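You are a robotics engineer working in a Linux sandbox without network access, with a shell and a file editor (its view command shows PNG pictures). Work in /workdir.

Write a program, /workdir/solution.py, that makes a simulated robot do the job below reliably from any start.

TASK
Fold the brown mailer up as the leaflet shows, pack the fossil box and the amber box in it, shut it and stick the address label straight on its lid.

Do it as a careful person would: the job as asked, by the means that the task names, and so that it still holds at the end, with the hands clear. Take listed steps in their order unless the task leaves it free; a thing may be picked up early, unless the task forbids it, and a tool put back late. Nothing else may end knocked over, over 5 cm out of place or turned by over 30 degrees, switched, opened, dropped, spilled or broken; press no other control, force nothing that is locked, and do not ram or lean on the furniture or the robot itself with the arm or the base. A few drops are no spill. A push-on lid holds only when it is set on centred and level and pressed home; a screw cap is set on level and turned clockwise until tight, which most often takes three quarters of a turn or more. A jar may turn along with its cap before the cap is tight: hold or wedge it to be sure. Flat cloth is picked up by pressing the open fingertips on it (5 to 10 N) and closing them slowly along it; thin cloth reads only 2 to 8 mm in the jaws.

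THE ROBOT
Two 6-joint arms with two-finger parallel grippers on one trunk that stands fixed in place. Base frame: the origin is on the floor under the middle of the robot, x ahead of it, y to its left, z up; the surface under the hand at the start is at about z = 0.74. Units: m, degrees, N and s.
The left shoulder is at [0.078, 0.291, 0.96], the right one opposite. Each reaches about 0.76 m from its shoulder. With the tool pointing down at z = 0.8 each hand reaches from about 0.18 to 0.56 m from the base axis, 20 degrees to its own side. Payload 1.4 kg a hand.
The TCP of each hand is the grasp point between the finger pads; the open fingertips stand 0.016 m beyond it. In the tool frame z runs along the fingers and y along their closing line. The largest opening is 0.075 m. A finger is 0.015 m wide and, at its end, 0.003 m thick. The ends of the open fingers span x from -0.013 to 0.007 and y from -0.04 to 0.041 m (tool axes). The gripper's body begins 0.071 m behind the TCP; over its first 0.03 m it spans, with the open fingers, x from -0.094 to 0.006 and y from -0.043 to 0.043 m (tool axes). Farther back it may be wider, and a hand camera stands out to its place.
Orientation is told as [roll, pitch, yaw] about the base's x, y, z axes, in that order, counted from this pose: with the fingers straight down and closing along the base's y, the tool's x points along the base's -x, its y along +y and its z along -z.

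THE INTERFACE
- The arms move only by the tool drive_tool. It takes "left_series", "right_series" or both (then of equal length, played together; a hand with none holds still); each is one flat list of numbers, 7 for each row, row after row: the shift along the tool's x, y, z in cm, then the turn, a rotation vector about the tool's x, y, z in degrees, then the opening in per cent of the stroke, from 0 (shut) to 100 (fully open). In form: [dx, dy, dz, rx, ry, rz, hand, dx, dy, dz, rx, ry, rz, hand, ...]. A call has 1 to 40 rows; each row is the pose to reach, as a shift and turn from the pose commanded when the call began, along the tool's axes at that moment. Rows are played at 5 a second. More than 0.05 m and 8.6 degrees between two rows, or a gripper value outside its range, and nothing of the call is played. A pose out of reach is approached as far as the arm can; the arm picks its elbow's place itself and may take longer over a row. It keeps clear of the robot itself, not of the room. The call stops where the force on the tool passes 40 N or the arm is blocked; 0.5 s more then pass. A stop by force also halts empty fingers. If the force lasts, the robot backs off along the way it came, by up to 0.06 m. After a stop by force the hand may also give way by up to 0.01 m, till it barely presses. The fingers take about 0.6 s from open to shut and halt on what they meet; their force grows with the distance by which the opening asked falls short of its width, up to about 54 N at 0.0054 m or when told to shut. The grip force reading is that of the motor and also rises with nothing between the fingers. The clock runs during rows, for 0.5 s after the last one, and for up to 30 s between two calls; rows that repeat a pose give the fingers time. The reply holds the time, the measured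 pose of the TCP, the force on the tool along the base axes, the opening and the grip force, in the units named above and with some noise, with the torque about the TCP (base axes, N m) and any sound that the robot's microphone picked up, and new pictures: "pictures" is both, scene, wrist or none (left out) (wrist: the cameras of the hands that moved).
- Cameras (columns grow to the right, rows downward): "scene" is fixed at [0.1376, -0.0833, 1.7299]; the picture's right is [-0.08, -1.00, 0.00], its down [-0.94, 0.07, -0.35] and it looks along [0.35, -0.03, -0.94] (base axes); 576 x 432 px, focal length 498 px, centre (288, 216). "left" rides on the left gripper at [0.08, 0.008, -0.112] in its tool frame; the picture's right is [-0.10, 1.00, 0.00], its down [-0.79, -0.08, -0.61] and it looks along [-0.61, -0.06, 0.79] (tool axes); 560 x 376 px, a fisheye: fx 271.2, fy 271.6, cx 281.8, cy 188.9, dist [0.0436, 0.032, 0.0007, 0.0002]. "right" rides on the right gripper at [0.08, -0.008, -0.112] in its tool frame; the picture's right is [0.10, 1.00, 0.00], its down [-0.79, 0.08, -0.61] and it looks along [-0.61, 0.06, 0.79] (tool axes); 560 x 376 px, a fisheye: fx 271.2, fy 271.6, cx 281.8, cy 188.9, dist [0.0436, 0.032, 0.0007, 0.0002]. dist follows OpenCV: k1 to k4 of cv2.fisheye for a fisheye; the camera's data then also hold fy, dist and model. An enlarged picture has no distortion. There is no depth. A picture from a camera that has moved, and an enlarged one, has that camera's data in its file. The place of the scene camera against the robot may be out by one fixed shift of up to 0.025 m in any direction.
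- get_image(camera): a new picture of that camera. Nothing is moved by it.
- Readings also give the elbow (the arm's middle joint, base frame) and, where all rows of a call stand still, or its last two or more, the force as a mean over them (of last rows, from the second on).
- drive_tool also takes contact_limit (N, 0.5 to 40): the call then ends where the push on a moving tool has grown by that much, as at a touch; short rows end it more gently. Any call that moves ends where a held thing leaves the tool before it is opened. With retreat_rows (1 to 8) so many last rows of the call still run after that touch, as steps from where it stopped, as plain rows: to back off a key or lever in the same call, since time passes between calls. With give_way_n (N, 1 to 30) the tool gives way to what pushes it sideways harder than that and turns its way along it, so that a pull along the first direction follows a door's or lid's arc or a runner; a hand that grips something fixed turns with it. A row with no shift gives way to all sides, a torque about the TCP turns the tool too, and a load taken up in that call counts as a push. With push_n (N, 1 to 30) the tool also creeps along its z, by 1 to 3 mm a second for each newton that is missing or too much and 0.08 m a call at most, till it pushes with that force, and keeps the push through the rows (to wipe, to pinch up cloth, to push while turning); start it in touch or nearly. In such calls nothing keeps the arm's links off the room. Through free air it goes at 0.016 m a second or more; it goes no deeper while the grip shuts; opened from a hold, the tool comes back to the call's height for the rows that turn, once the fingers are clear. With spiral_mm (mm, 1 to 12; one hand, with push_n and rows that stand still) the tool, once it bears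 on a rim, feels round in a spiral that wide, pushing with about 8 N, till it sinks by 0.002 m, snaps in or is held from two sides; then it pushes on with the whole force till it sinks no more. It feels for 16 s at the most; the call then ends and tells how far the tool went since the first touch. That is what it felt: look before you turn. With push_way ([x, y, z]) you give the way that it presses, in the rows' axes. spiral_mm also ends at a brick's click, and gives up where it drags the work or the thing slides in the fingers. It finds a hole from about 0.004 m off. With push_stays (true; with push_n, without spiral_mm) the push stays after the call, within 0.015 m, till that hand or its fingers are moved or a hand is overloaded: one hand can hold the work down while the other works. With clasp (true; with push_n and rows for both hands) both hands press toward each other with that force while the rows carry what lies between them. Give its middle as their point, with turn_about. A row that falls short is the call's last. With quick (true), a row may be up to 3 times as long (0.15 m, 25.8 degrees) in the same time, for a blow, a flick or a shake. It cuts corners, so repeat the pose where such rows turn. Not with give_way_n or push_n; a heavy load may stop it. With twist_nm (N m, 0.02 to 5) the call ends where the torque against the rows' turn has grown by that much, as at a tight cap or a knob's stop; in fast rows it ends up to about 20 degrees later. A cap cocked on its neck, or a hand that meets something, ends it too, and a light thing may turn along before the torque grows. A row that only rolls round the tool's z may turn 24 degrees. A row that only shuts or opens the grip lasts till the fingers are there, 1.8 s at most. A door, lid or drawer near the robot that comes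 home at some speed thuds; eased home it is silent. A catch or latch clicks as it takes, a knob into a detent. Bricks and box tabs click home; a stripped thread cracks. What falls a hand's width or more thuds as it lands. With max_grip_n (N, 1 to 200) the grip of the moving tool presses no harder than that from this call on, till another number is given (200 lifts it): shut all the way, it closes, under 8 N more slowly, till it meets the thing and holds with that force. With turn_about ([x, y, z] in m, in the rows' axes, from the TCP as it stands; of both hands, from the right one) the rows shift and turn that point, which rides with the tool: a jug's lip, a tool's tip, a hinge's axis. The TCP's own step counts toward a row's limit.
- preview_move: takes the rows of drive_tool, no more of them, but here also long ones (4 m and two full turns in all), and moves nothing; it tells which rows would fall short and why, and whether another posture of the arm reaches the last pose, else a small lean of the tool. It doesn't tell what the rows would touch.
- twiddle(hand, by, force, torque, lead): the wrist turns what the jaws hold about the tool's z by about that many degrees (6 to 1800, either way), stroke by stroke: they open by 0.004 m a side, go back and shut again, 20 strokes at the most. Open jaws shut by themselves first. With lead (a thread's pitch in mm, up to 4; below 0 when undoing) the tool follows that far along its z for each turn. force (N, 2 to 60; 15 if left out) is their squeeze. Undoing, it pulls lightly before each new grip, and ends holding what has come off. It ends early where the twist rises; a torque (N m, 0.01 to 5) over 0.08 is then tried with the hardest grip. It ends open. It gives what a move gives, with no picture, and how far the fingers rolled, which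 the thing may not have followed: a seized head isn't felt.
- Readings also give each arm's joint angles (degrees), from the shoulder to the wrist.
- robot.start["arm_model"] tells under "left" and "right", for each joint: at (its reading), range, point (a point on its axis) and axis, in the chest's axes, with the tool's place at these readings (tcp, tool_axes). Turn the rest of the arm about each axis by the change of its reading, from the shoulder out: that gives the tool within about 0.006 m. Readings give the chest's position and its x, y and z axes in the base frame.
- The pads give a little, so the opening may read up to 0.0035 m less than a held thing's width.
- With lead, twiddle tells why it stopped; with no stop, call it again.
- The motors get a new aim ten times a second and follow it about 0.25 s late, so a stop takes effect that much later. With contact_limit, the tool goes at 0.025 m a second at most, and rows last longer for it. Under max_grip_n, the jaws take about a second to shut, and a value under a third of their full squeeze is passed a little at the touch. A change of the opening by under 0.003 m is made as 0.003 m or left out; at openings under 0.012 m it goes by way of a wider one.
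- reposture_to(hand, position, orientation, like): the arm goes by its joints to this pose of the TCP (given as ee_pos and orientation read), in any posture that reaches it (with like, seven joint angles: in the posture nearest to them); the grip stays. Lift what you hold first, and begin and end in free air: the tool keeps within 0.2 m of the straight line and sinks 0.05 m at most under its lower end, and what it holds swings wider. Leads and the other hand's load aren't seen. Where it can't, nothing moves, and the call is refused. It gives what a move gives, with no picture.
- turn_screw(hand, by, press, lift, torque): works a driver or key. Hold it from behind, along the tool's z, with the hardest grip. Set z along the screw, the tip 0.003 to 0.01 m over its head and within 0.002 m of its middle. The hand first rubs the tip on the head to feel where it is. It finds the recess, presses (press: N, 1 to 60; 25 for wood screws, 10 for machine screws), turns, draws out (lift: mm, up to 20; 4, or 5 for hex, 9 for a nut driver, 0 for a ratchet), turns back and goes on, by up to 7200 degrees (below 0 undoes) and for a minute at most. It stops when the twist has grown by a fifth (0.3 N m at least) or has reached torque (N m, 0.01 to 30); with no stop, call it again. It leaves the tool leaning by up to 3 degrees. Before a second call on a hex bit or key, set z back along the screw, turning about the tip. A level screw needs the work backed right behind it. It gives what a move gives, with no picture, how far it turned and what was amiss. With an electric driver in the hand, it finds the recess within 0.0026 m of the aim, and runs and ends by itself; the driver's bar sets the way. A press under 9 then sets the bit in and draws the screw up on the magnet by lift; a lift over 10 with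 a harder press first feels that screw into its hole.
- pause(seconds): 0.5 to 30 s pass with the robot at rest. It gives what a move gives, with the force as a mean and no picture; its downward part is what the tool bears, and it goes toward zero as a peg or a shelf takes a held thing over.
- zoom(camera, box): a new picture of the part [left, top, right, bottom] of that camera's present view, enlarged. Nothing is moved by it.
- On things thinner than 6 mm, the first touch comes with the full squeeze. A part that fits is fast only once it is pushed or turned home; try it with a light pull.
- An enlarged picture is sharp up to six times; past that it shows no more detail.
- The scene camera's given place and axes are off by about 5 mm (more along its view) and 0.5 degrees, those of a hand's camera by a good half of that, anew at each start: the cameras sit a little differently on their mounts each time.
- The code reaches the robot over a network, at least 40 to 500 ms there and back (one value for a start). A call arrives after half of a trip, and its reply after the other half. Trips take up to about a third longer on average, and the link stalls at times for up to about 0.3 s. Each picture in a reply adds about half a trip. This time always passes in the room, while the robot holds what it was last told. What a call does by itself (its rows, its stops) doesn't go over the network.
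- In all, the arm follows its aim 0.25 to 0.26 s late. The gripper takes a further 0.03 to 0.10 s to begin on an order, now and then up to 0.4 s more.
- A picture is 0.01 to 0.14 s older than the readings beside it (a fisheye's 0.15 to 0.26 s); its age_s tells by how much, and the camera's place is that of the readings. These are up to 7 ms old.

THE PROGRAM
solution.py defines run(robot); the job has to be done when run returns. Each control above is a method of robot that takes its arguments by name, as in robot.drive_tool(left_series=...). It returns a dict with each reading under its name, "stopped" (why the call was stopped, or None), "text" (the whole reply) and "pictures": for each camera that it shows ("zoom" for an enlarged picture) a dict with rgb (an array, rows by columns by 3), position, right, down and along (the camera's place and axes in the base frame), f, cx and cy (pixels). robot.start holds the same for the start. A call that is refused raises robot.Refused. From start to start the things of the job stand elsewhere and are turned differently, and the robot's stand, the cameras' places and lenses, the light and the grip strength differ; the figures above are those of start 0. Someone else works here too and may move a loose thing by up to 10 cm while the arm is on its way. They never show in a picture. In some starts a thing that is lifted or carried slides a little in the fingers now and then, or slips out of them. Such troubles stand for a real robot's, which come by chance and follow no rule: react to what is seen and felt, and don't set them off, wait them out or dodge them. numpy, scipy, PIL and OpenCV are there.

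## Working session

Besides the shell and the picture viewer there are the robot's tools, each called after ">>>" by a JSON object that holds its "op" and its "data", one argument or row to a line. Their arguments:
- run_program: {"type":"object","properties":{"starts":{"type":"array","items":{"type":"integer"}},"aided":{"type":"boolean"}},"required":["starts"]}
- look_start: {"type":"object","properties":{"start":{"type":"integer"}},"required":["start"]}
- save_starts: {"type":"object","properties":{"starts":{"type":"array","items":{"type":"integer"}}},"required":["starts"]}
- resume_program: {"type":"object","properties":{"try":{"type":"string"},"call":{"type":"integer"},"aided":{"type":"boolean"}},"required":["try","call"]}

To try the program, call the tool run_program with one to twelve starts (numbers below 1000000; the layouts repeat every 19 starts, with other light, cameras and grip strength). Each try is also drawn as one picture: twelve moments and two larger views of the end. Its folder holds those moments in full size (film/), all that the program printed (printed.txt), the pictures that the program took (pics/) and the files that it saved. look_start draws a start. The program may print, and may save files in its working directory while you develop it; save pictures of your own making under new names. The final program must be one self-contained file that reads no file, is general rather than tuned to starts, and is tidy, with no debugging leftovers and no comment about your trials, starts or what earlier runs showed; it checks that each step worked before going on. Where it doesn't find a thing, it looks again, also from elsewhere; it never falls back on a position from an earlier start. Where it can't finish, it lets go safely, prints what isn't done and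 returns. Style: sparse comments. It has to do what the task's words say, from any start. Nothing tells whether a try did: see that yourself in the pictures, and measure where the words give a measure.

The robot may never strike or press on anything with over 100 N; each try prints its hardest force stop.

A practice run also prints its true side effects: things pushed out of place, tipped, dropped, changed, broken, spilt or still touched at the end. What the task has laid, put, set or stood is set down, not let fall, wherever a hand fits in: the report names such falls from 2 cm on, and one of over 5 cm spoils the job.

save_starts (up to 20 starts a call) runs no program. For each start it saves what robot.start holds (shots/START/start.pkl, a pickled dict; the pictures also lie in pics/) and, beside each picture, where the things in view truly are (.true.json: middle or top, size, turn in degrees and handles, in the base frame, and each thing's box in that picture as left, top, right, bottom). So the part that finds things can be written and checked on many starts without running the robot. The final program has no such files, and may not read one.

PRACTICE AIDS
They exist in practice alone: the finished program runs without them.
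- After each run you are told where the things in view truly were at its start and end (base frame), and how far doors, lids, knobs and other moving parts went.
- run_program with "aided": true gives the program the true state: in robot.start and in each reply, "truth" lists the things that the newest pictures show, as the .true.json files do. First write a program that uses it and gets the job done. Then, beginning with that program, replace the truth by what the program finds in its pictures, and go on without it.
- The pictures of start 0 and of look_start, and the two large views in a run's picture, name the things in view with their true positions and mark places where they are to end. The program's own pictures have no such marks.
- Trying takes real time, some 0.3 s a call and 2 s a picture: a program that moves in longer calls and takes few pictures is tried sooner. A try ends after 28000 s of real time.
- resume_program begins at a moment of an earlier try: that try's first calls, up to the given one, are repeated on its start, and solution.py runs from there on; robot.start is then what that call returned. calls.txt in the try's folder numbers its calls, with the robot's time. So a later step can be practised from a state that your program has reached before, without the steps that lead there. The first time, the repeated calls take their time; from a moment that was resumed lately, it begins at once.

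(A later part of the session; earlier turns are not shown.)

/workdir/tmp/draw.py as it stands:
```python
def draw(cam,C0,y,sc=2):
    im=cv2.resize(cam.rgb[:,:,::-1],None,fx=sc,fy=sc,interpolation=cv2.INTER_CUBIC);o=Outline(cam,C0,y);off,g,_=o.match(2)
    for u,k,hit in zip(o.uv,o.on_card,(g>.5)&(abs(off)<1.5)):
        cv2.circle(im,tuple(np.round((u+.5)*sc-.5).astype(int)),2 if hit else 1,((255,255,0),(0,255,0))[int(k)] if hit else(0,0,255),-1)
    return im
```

```bash
cd /workdir; cat core.py
```

```text
LEFT,RIGHT=1,-1;HAND={LEFT:'left',RIGHT:'right'}
DOWN=np.diag([-1.,1,-1]);JI=[0,1,3,4,5,6]
STIFF=np.array([80,80,80,10,10,10.])
FLEX=rad([.06,.05,.07,.5,.3,.2]);PLAY=rad([-.19,-.05,-.05,0,-.1,-.1]);QMID=np.array([0,.7,1.5,.7,1.57,0])
ARM_SIGMA=np.r_[rad([1.8]*6),rad([.8]*6),FLEX*.7,rad([.3,.25,.25,.4,.35,.35]),[.7]*3,[1.]*3]
SCENE,CREASES,THING,STATES=slice(3,9),slice(69,85),85,88;ARM={LEFT:9,RIGHT:39}
class Trouble(Exception):
    """A move or a look went wrong."""
class Kin:
    def __init__(s,m):
        chest=np.array([0,0,960.])
        s.at=rad(m['at'])[JI]; s.lim=rad(m['range'])[JI]
        s.pt=np.array(m['point'])[JI]*1000+chest; s.ax=unit(np.array(m['axis'])[JI])
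        U,_,V=np.linalg.svd(np.array(m['tool_axes']).T); s.T=frame(U@V,np.array(m['tcp'])*1000+chest)
    def fk(s,q):
        R=np.eye(3);t=np.zeros(3);P=[];A=[]
        for pt,ax,Ri in zip(s.pt,s.ax,Rv(s.ax*(q-s.at)[:,None])):
            P.append(R@pt+t);A.append(R@ax);t=t+R@(pt-Ri@pt);R=R@Ri
        return frame(R,t)@s.T,np.array(P),np.array(A)
    def solve(s,T):
        """Joint angles for tool poses, in closed form."""
        T0,pt,ax=s.fk(rad([0,0,90,0,90,0]));centre=np.array([pt[4,0],*pt[5,1:]]);upper,fore=(pt[2:4]-pt[1:3])[:,::2]@[1,1j]
        w=T[...,:3,:3]@app(inv(T0),centre)+T[...,:3,3]-pt[0];heading=np.arctan2(w[...,1],w[...,0])
        x,z=(Rv(-UP*heading.reshape(-1,1)).reshape(T[...,:3,:3].shape)@T[...,:3,k,None] for k in(0,2));x,z=x[...,0],z[...,0]
        pitch=np.arctan2(-z[...,2],z[...,0]);down=np.stack([-np.sin(pitch),0*pitch,-np.cos(pitch)],-1)
        d=np.hypot(w[...,0],w[...,1])+1j*w[...,2]-(pt[1]-pt[0])[::2]@[1,1j]-(centre[0]-pt[3,0])*np.exp(-1j*pitch)
        bend=np.arccos(np.clip((abs(d)**2-abs(upper)**2-abs(fore)**2)/2/abs(upper*fore),-1,1))
        q2=np.angle(upper/d*(1+abs(fore/upper)*np.exp(-1j*bend)));q3=bend-np.angle(upper/fore)
        return np.stack([heading*ax[0,2],q2,q3+np.pi/2,pitch-q2-q3,np.pi/2+np.arcsin(np.clip(z[...,1],-1,1))*ax[4,2],np.arctan2(dot(np.cross(down,x),z),dot(down,x))[...,0]*ax[5,0]],-1)
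    def room(s,q):
        """Roughly how many mm the tool is from a joint's limit or the arm's full stretch."""
        return np.minimum(3*np.degrees(np.minimum(q-s.lim[:,0],s.lim[:,1]-q).min(-1)),510*(.995-np.cos(q[...,2]/2-rad(7))))
    def within(s,q,margin):
        low=np.maximum(s.lim[:,0],rad([-180,-180,28,-180,-180,-180]));return np.clip(q,low+rad(margin),s.lim[:,1]-rad(margin))
    def ik(s,T,q=None):
        q=s.solve(T) if q is None else q.copy()
        for _ in range(15):
            T0,P,A=s.fk(q);J=np.vstack([np.cross(A,T0[:3,3]-P).T,A.T*200])
            e=np.r_[T[:3,3]-T0[:3,3],rv(T[:3,:3]@T0[:3,:3].T)*200]
            if np.abs(e).max()<.01:break
            d=np.linalg.solve(J.T@J+10*np.eye(6),J.T@e);q=s.within(q+d*min(1,.4/np.abs(d).max()),-4)
        return q,norm(e)<15
    def loads(s,q,p,F):
        T,P,A=s.fk(q);g=np.zeros(6)
        for m,c,k in((1.2,(P[1]+P[2])/2,2),(1,(P[2]+P[3])/2,3),(.45,P[3]*.3+P[4]*.7,4),(.4,P[5],5),(.7,app(T,[-40,0,-90]),6)):
            g[:k]-=np.cross(A[:k],c-P[:k])[:,2]*m*.0098
        return g,np.cross(A,p-P)@F/1000
def tipoff(g,side): return np.array([-2,side*g/2,16.])
class P:
    """A fingertip's place (side 0: between both), the tool's rotation, the opening, and the force to press with."""
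    def __init__(s,p,R,g=0,side=0,F=(0,0,0)): s.p=np.array(p,float);s.R=R;s.g=g;s.side=side;s.F=np.array(F,float)
    def T(s): return frame(s.R,s.p-s.R@tipoff(s.g,s.side))
    def moved(s,M): return P(app(M,s.p),M[:3,:3]@s.R,s.g,s.side,M[:3,:3]@s.F)
    def on(s,side): return s.but(p=app(s.T(),tipoff(s.g,side)),side=side)
    def at(s,T): return s.but(p=app(T,tipoff(s.g,s.side)),R=T[:3,:3])
    def to(s,o,t): return P(s.p+(o.p-s.p)*t,s.R@Rv(rv(s.R.T@o.R)*t),s.g+(o.g-s.g)*t,o.side,s.F+(o.F-s.F)*t)
    def but(s,d=0,**k): return P(**{**vars(s),'p':s.p+d,**k})
    def slack(s): return s.but(F=(0,0,0))
def W(h,p,o,g=0,side=0,F=(0,0,0)):
    """A pose of the left hand with o = yaw, pitch and roll, mirrored for the right one."""
    m=np.array([1,h,1]);return P(m*p,Rz(h*o[0])@Rx(h*o[2])@Ry(-o[1])@DOWN,g,h*side,m*F)
def screws(A,Pt,C): return np.vstack([(np.cross(A,C[:3,3]-Pt)@C[:3,:3]).T,(A@C[:3,:3]).T*200])
def shifts(A,C): return np.vstack([(A@C[:3,:3]).T,np.zeros((3,len(A)))])
class Arm:
    """One soft arm: where its tool truly is, and what to command for a wanted pose and force."""
    def __init__(s,h,start,x):
        s.name=HAND[h];s.K=Kin(start['arm_model'][s.name]);s.x=x;s.dir=np.zeros(6);s.tau=np.zeros(6);s.read(start)
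        s.goal=P([0,0,0],DOWN,min(s.w,75));s.cmd=s.Tr;s.here();s.lag=np.tile(rad([.28,.85,.65,.55,.45,.45]),(2,1))
        s.mount=inv(s.Tr)@Cam(start['pictures'][s.name]).T;s.mount[:3,3]=80,8*h,-112
    def read(s,r):
        s.Tr=frame(Rot.from_euler('xyz',r[s.name+'_orientation'],degrees=True).as_matrix()@DOWN,np.array(r[s.name+'_ee_pos'])*1000)
        s.w=r[s.name+'_gripper_width']*1000;s.q=s.K.ik(s.Tr,rad(r[s.name+'_joint angles'])[JI])[0]
    def slip(s,q):
        """True minus read joint angles, their derivative by the calibration, and the torques of the wanted force."""
        g,t=s.K.loads(q,s.goal.p,s.goal.F);B=np.hstack([np.diag(v) for v in(np.ones(6),q-QMID,g-t,np.ones(6))])
        return B@s.x[:24]+FLEX*(g-t)+PLAY*s.dir,B,t
    def pose(s): return s.K.fk(s.q+s.slip(s.q)[0])
    def here(s): s.qt=s.q+s.slip(s.q)[0];s.goal=s.goal.at(s.pose()[0])
    def force(s):
        T,Pt,A=s.pose();p=s.goal.at(T).p;J=np.cross(A,p-Pt)
        return s.goal.F+np.linalg.solve(J.T@(J/STIFF[:,None])/1000,s.goal.p-p)
    def camera(s):
        T,Pt,A=s.pose();tip=frame(p=[0,0,16]);C=T@tip@twist(s.x[24:])@inv(tip)@s.mount;R=T[:3,:3]
        return C,np.c_[screws(A,Pt,C)@s.slip(s.q)[1],shifts(R.T,C),screws(R.T,app(T,[0,0,16]),C)/200]
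    def aim(s,w):
        """The pose to command, and what it gives: the wanted pose, with no more force than the arm can strain for."""
        q,ok=s.K.ik(w.T(),s.qt);s.goal=w;t=s.slip(q)[2];strain=norm(s.K.fk(q+t/STIFF)[0][:3,3]-w.T()[:3,3])
        if not ok:raise Trouble(f'{w.p.round()} is out of reach for the {s.name} arm')
        if strain>115:return s.aim(w.but(F=w.F*112/strain))
        s.dir=np.clip(s.dir+(q-s.qt+.15*(t-s.tau)/STIFF)/rad(.1),-1,1);s.qt=q;s.tau=t
        d,_,t=s.slip(q-s.slip(q)[0]);s.qd=q-d
        return s.K.fk(s.K.within(s.qd+s.dir*np.where(s.dir>0,*s.lag)+t/STIFF,.5))[0],w
def named(h,**ang): return {(k if k in PANELS else k+'LR'[h<0]):a for k,a in ang.items()}
def listed(path): return path if isinstance(path,list) else[path]
def shortened(last,rows):
    """Splits the rows that step farther than the robot allows."""
    out={h:[] for h in rows}
    for row in zip(*rows.values()):
        steps=[inv(last[h])@T for h,(T,_) in zip(rows,row)];n=int(max(max(norm(D[:3,3])/48,norm(rv(D[:3,:3]))/rad(8.3)) for D in steps))+1
        for h,D,(T,w) in zip(rows,steps,row):out[h]+=[(last[h]@frame(Rv(rv(D[:3,:3])*t),D[:3,3]*t),w) for t in np.arange(1,n+1)/n];last[h]=T
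    return out
class Rig:
    """The robot, with one Kalman filter for the mailer, its creases, the thing in view, the scene camera and both arms' errors."""
    def __init__(s,robot):
        s.r=robot;s.x=np.zeros(STATES);s.P=np.diag(np.r_[1,1,1,[14]*3,[1.7]*3,ARM_SIGMA,ARM_SIGMA,[.3]*16,1,1,1]**2)
        s.A={h:Arm(h,robot.start,s.x[k:k+30]) for h,k in ARM.items()};s.eye=Cam(robot.start['pictures']['scene'])
        s.fixed=set();s.holding={};s.clicks=0;s.obstacles=[];s.put_back=None;s.edge=0;s.foot=TABLE
    @property
    def M(s): return frame(Rv(UP*s.x[2]),[*s.x[:2],TABLE])
    @property
    def ang(s): return dict(zip(HINGES,s.x[CREASES]))
    def angle(s,h,name): return s.ang[name if name in PANELS else name+'LR'[h<0]]
    def place(s,thing): return frame(Rv(UP*s.x[THING+2]),[*s.x[THING:THING+2],s.foot]) if thing else s.M
    def scene(s): return s.eye.T@twist(s.x[SCENE])
    def now(s,h): return s.A[h].goal.moved(inv(s.M))
    def tip(s,h): a=s.A[h];return app(inv(s.M)@a.pose()[0],tipoff(a.w,a.goal.side))
    def force(s,h): return s.M[:3,:3].T@s.A[h].force()
    def wait(s,seconds): s.r.pause(seconds=seconds)
    def assume(s,k,values,sd):
        k=k+np.arange(len(values));s.x[k]=values;s.P[k]=0;s.P[:,k]=0;s.P[k,k]=np.square(sd)
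    def expect(s,sd,h=LEFT,**ang):
        for name,a in named(h,**ang).items():s.assume(CREASES.start+HINGES.index(name),[a],sd)
    def fix(s,h=LEFT,**ang): s.expect(.05,h,**ang);s.fixed=s.fixed|set(named(h,**ang))
    def expect_thing(s,x,y,yaw,foot): s.assume(THING,[x,y,yaw],[6,6,.1]);s.foot=foot
    def doubt(s,mm): s.P[:3,:3]+=np.diag([mm,mm,mm/100])**2
    def fit(s,cam,C,Jc,loose,thing):
        """Fits the mailer or a thing to a picture and updates the filter; returns the share of its outline that was found."""
        O=s.place(thing);k=THING if thing else 0;n=7 if thing else 22;J=np.zeros((n,STATES));y0=np.zeros(n);extra=np.r_[[25.]*6,np.zeros(n-6)]
        J[:6]=Jc;J[:6,k:k+2]=shifts(np.eye(3)[:2],C);J[:6,k+2:k+3]=screws(UP[None],O[:3,3],C)
        if not thing:
            free=np.array([name not in s.fixed for name in HINGES]);J[6:,CREASES]=np.eye(16);y0[6:]=s.x[CREASES];extra[6:]=2*free-.2;s.P[CREASES,CREASES]+=np.diag(free*.3)
        spread=lambda:J@s.P@J.T+np.eye(n)*.25;S=spread()+np.diag(extra)
        y,H,hits,share=fit_thing(cam,inv(C)@O,y0,S,thing) if thing else fit_mailer(cam,inv(C)@O,y0,S)
        if hits<15 or share<.27:return 0
        pull=(H+inv(S))@(y-y0)
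        for i in range(8):
            S=spread();dy=np.linalg.solve(H+inv(S),pull)
            if dy[:6]@inv(S[:6,:6])@dy[:6]<9:break
            s.P+=np.diag(loose**2)*1.6**i
        S=spread();dy=np.linalg.solve(H+inv(S),pull);G=s.P@J.T@inv(S);s.x+=G@dy;s.P-=G@(S-inv(H+inv(S)))@G.T;s.P=(s.P+s.P.T)/2
        return share
    def picture(s,camera): return Cam(s.r.get_image(camera=camera)['pictures'][camera])
    def look(s,h,thing=None):
        k=ARM[h];C,Ja=s.A[h].camera();J=np.zeros((6,STATES));J[:,k:k+30]=-Ja;loose=np.zeros(STATES);loose[k:k+30]=ARM_SIGMA*np.repeat([.05,.1,.2,.7,.3],6)
        return s.fit(s.picture(HAND[h]),C,J,loose,thing)
    def survey(s,thing=None):
        half=np.array([4,3])*(16.25 if thing else 32.5);middle=app(inv(s.scene())@s.place(thing),(0,0,0) if thing else(40,0,30))
        u=np.clip(s.eye.px(middle),half,s.eye.rgb.shape[1::-1]-half);cam=Cam(s.r.zoom(camera='scene',box=np.r_[u-half,u+half].tolist())['pictures']['zoom'])
        C=s.scene()@inv(s.eye.T)@cam.T;J=np.zeros((6,STATES));loose=np.zeros(STATES);k=THING if thing else 0;loose[k:k+3]=1.5,1.5,rad(.7);axes=s.eye.T[:3,:3].T
        J[:,SCENE]=-np.hstack([shifts(axes,C),screws(axes,s.eye.T[:3,3],C)/200]);return s.fit(cam,C,J,loose,thing)
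    def check_mount(s,h):
        a=s.A[h];place,error,score=camera_place(Cam(s.r.zoom(camera=a.name,box=[175,70,390,285])['pictures']['zoom']),a.mount,a.w)
        if error<1.5 and score>.25:a.mount[:3,3]=place
    def anchor(s,h):
        """Makes the commanded pose a known one again."""
        a=s.A[h];a.cmd=a.Tr;orientation=Rot.from_matrix(a.Tr[:3,:3]@DOWN).as_euler('xyz',degrees=True)
        with suppress(s.r.Refused):a.read(s.r.reposture_to(hand=a.name,position=(a.Tr[:3,3]/1000).tolist(),orientation=orientation.tolist(),like=np.degrees(np.insert(a.q,2,0)).tolist()))
    def play(s,rows,**options):
        """Drives rows of (commanded pose, wanted pose) for each hand."""
        while all(rows.values()):
            rows=shortened({h:s.A[h].cmd for h in rows},rows);n=40
            series={HAND[h]+'_series':[float(v) for T,w in R[:n] for D in[inv(s.A[h].cmd)@T] for v in(*D[:3,3]/10,*np.degrees(rv(D[:3,:3])),np.clip(w.g/.75,0,100))] for h,R in rows.items()}
            reply=s.r.drive_tool(**series,**options);text=reply['text'];s.clicks+=''.join(re.findall('heard:.*',text)).count('click');slipped='left the tool' in text
            if slipped:n=int(re.search(r'row (\d+)',text)[1])
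            for a in s.A.values():a.read(reply)
            for h,R in rows.items():s.A[h].cmd,s.A[h].goal=R[:n][-1];rows[h]=R[n-slipped:]
            if reply['stopped'] or 'out of reach' in text:
                for h,a in s.A.items():
                    s.anchor(h);w=s.now(h);a.goal=a.goal.slack()
                    if h in s.holding and h not in rows:s.move(h,w)
                    else:a.here()
                if not slipped:raise Trouble(reply['stopped'] or 'a hand could not get to its pose')
    def go(s,paths,step=30,hold=0,free=0,**options):
        """Moves hands through poses in the mailer's frame; free > 0 says that they end in the air, to learn the joints' lag."""
        paths={h:[w.moved(s.M) for w in listed(path)] for h,path in paths.items()};legs=list(zip(*paths.values()));rows={h:[] for h in paths}
        for k,leg in enumerate(legs):
            pairs=[((rows[h][-1] if k else s.A[h].goal).on(w.side),w) for h,w in zip(paths,leg)]
            n=int(np.ceil(max(max(1,norm(w.p-v.p)/step,np.degrees(norm(rv(v.R.T@w.R)))/5.5,norm(w.F-v.F)/2.5,norm(w.T()[:3,3]-v.T()[:3,3])/32) for v,w in pairs)))
            last=k==len(legs)-1;times=np.r_[1:n,[n-.35,n-.1] if last and step>10 else[],[n]*(1+hold*last)]/n
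            for h,(v,w) in zip(paths,pairs):rows[h]+=[v.to(w,t) for t in times]
        for h in paths:
            a=s.A[h];k=ARM[h]+18+np.arange(6);keep=np.exp(-norm(a.K.solve(rows[h][-1].T())-a.qt)/.6)
            s.x[k]*=keep;s.P[k]*=keep;s.P[:,k]*=keep;s.P[k,k]+=ARM_SIGMA[18:24]**2*(1-keep**2)
        try:
            plans={h:copy(s.A[h]) for h in paths};rows={h:[plans[h].aim(w) for w in R] for h,R in rows.items()}
            s.play(rows,**options)
            for h,plan in plans.items():a=s.A[h];a.dir,a.qt,a.qd,a.tau=plan.dir,plan.qt,plan.qd,plan.tau
        except(Trouble,s.r.Refused) as error:
            for h in paths:s.holding.pop(h,None);s.A[h].qt=s.A[h].K.solve(s.A[h].goal.T())
            raise Trouble(str(error)) from None
        for h in paths:
            a=s.A[h];a.lag+=np.array([a.dir==1,a.dir==-1])*(a.qd-a.q)*a.dir*free
    def move(s,h,path,**options): s.go({h:path},**options)
    def arc(s,h,path):
        """Leads up to a path from above, along a line that is straight in the joints."""
        K=s.A[h].K;path=listed(path);start=s.now(h).slack();up,over=(w.but(UP*max(130-w.p[2],5)) for w in(start,path[0]))
        q0,q1=(K.within(K.solve(w.moved(s.M).T()),6) for w in(up,over));s.holding.pop(h,None)
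        return [start.but(UP*4)]+[(over if t else up).at(inv(s.M)@K.fk(q0+(q1-q0)*t)[0]) for t in np.arange(7)/6]+path
    def swing(s,h,path,**options): s.go({h:s.arc(h,path)},**options)
    def aside(s,*hands):
        out={h:W(h,(200,560,950),(30,15,0),40).moved(inv(s.M)) for h in hands or HAND}
        paths={h:s.arc(h,w) for h,w in out.items() if norm(s.now(h).p-w.p)>20}
        if paths:s.go(paths)
        for h in paths:
            if norm(s.tip(h)-out[h].p)>16:s.anchor(h)
    def insist(s,h,most=2.5):
        """Adds the level force that the fingertip lacks to get to its place."""
        w=s.now(h);more=(s.force(h)-w.F)*[1,1,0];s.move(h,w.but(F=w.F+more*most/max(norm(more),most)),hold=2)
    def check_pinch(s,h,least=1,most=6):
        if not least<s.A[h].w<most:raise Trouble(f'the fingers hold {s.A[h].w:.1f} mm')
class Rehearsal(Rig):
    """Notes the poses that steps would go through, and moves nothing."""
    def __init__(s,b):
        vars(s).update(vars(b),x=b.x.copy(),P=b.P.copy(),A={h:copy(a) for h,a in b.A.items()},holding=dict(b.holding))
        s.poses={h:[b.now(h)]*(h in b.holding) for h in HAND}
    def go(s,paths,**options):
        for h,path in paths.items():s.poses[h]+=listed(path);s.A[h].goal=s.poses[h][-1].moved(s.M)
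    def arc(s,h,path): s.holding.pop(h,None);return path
    def tip(s,h): return s.now(h).p
    def force(s,h): return s.now(h).F
    def look(s,*_): return 1
    survey=wait=aside=check_pinch=insist=look
def ring(x,y,z): return densify([(*p,z) for p in((x[0],y[0]),(x[1],y[0]),(x[1],y[1]),(x[0],y[1]),(x[0],y[0]))],22)
HULL=np.vstack([ring((-94,6),(-43,43),z) for z in(-55,-101)]+[ring((-80,-8),(-36,36),z) for z in(-135,-170)]+[ring((72,98),(-22,22),z) for z in(-100,-128)]+[[(x,y,z) for x,z in((-95,-40),(-60,-28),(4,-25)) for y in(-25,25)]])
def block(O,x,y,z): return inv(O@frame(p=np.mean([x,y,z],1))),np.ptp([x,y,z],axis=1)/2
TRUNK=[block(np.eye(4),(-300,175),(-600,600),(0,860))]+[block(np.eye(4),(-300,190),(h*200,h*400),(0,930)) for h in HAND]
def gap(points,blocks):
    """The least distance of some points from any of these blocks, below 0 inside."""
    points=np.moveaxis(points,-1,0).astype('f4',order='C');least=np.inf
    for O,half in blocks:
        x,y,z=(abs(np.tensordot(row[:3],points,1)+row[3])-size for row,size in zip(O[:3].astype('f4'),half.astype('f4')))
        least=np.minimum(least,np.maximum(np.maximum(x,y),z).min(-1))
    return least
def ease(b,h,path,blocks=()):
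    """How comfortably a hand takes these poses: the least of its clearance and its joints' room, 36 mm at most."""
    K=b.A[h].K;T=np.array([w.moved(b.M).T() for w in path]);points=np.vstack([app(t,HULL) for t in T])
    return min(K.room(K.solve(T)).min(),gap(points,[*TRUNK,*blocks]),points[:,2].min()-TABLE,36)
def comfort(b,steps,places):
    """The ease of some steps at each of these places of the mailer, counting what stands around it."""
    trial=Rehearsal(b)
    for step in steps:step(trial)
    M=np.array([frame(Rv(UP*yaw),[x,y,TABLE]) for x,y,yaw in places]);carry=lambda points,M:points@M[:,:3,:3].transpose(0,2,1)+M[:,None,:3,3]
    T=fold(b.ang);rim=np.vstack([app(T[n],densify([(*p,0) for p in PANELS[n][3]],20)) for n in NAMES]);cloud=[rim*[1,.95,1]]
    worst=np.minimum(places[:,0]-b.edge-70,36)
    for h,poses in trial.poses.items():
        if poses:K=b.A[h].K;worst=np.minimum(worst,K.room(K.solve(M[:,None]@np.array([w.T() for w in poses]))).min(1))
        cloud+=[app(w.T(),HULL) for w in poses]+[[w.on(side).p for side in HAND] for w in poses]
    cloud=np.vstack(cloud);cloud=cloud[np.unique(np.round(cloud/12),axis=0,return_index=True)[1]];cloud=cloud[(cloud[:,2]<210)&(norm(cloud[:,:2],axis=1)>110)]
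    for i in np.array_split(np.flatnonzero(worst>-20),20):
        worst[i]=np.min([worst[i],gap(carry(cloud,M[i]),b.obstacles)+12,gap(carry(cloud[cloud[:,2]>20],M[i]),TRUNK)],0) if len(i) else[]
    return np.maximum(worst,-30)
def best_place(b,steps,later=()):
    """The worth of the best place of the mailer for some steps, and that place."""
    grid=np.stack(np.meshgrid(range(258,472,12),range(-140,161,20),rad(range(-42,43,6)),indexing='ij'),-1);places=grid.reshape(-1,3)
    worth=np.minimum(comfort(b,steps,places),27);around=uniform_filter(worth.reshape(grid.shape[:3]),3,mode='constant').ravel()
    worth=(worth+np.minimum(around,worth))/2-norm((places-b.x[:3])*[1,1,120],axis=1)/50;top=np.argsort(-worth)[:150]
    if later:worth[top]+=.4*np.minimum(comfort(b,later,places[top]),24)
    k=top[worth[top].argmax()];return worth[k],places[k]
```

```bash
cd /workdir; cat ed.py; cat tmp/vf.py; nproc; free -g
```

```text
def edit(f,*pairs):
    s=open('/workdir/'+f).read()
    for a,b in pairs:
        if isinstance(a,tuple):i=s.index(a[0]);s=s[:i]+b+s[s.index(a[1],i+1):];continue
        assert s.count(a)==1,(s.count(a),a)
        s=s.replace(a,b)
    open('/workdir/'+f,'w').write(s)
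# vf.py ncols scale RUN:N ...
import sys,pickle,glob
exec(open('/workdir/vis.py').read());exec(open('/workdir/tmp/draw.py').read())
nc,sc=int(sys.argv[1]),float(sys.argv[2]);ims=[]
for a in sys.argv[3:]:
    d,n=a.split(':');d=d.replace('_','_start') if 'start' not in d and 'res' not in d else d
    raw,C0,y0,S,y,t=pickle.load(open(f'/workdir/runs/{d}/fit_{int(n):03d}.pkl','rb'));c=Cam(raw)
    o=Outline(c,C0,y0);inner=c.sample((o.uv-o.n*12)[None])[0,:,0];c.card=np.percentile(inner[inner>.2],35)
    im=cv2.resize(draw(c,C0,y),None,fx=sc/2,fy=sc/2,interpolation=cv2.INTER_AREA);im=cv2.resize(im,(int(560*sc),int(560*sc*im.shape[0]/im.shape[1])),interpolation=cv2.INTER_AREA);cv2.putText(im,a,(3,14),0,.5,(0,255,255),1);ims.append(im)
H=max(i.shape[0] for i in ims);W=max(i.shape[1] for i in ims);o=np.zeros((H*-(-len(ims)//nc),W*nc,3),np.uint8)
for k,im in enumerate(ims): o[k//nc*H:k//nc*H+im.shape[0],k%nc*W:k%nc*W+im.shape[1]]=im
cv2.imwrite('/workdir/tmp/a.png',o)
2
               total        used        free      shared  buff/cache   available
Mem:               3           0           3           0           0           3
Swap:              0           0           0
```

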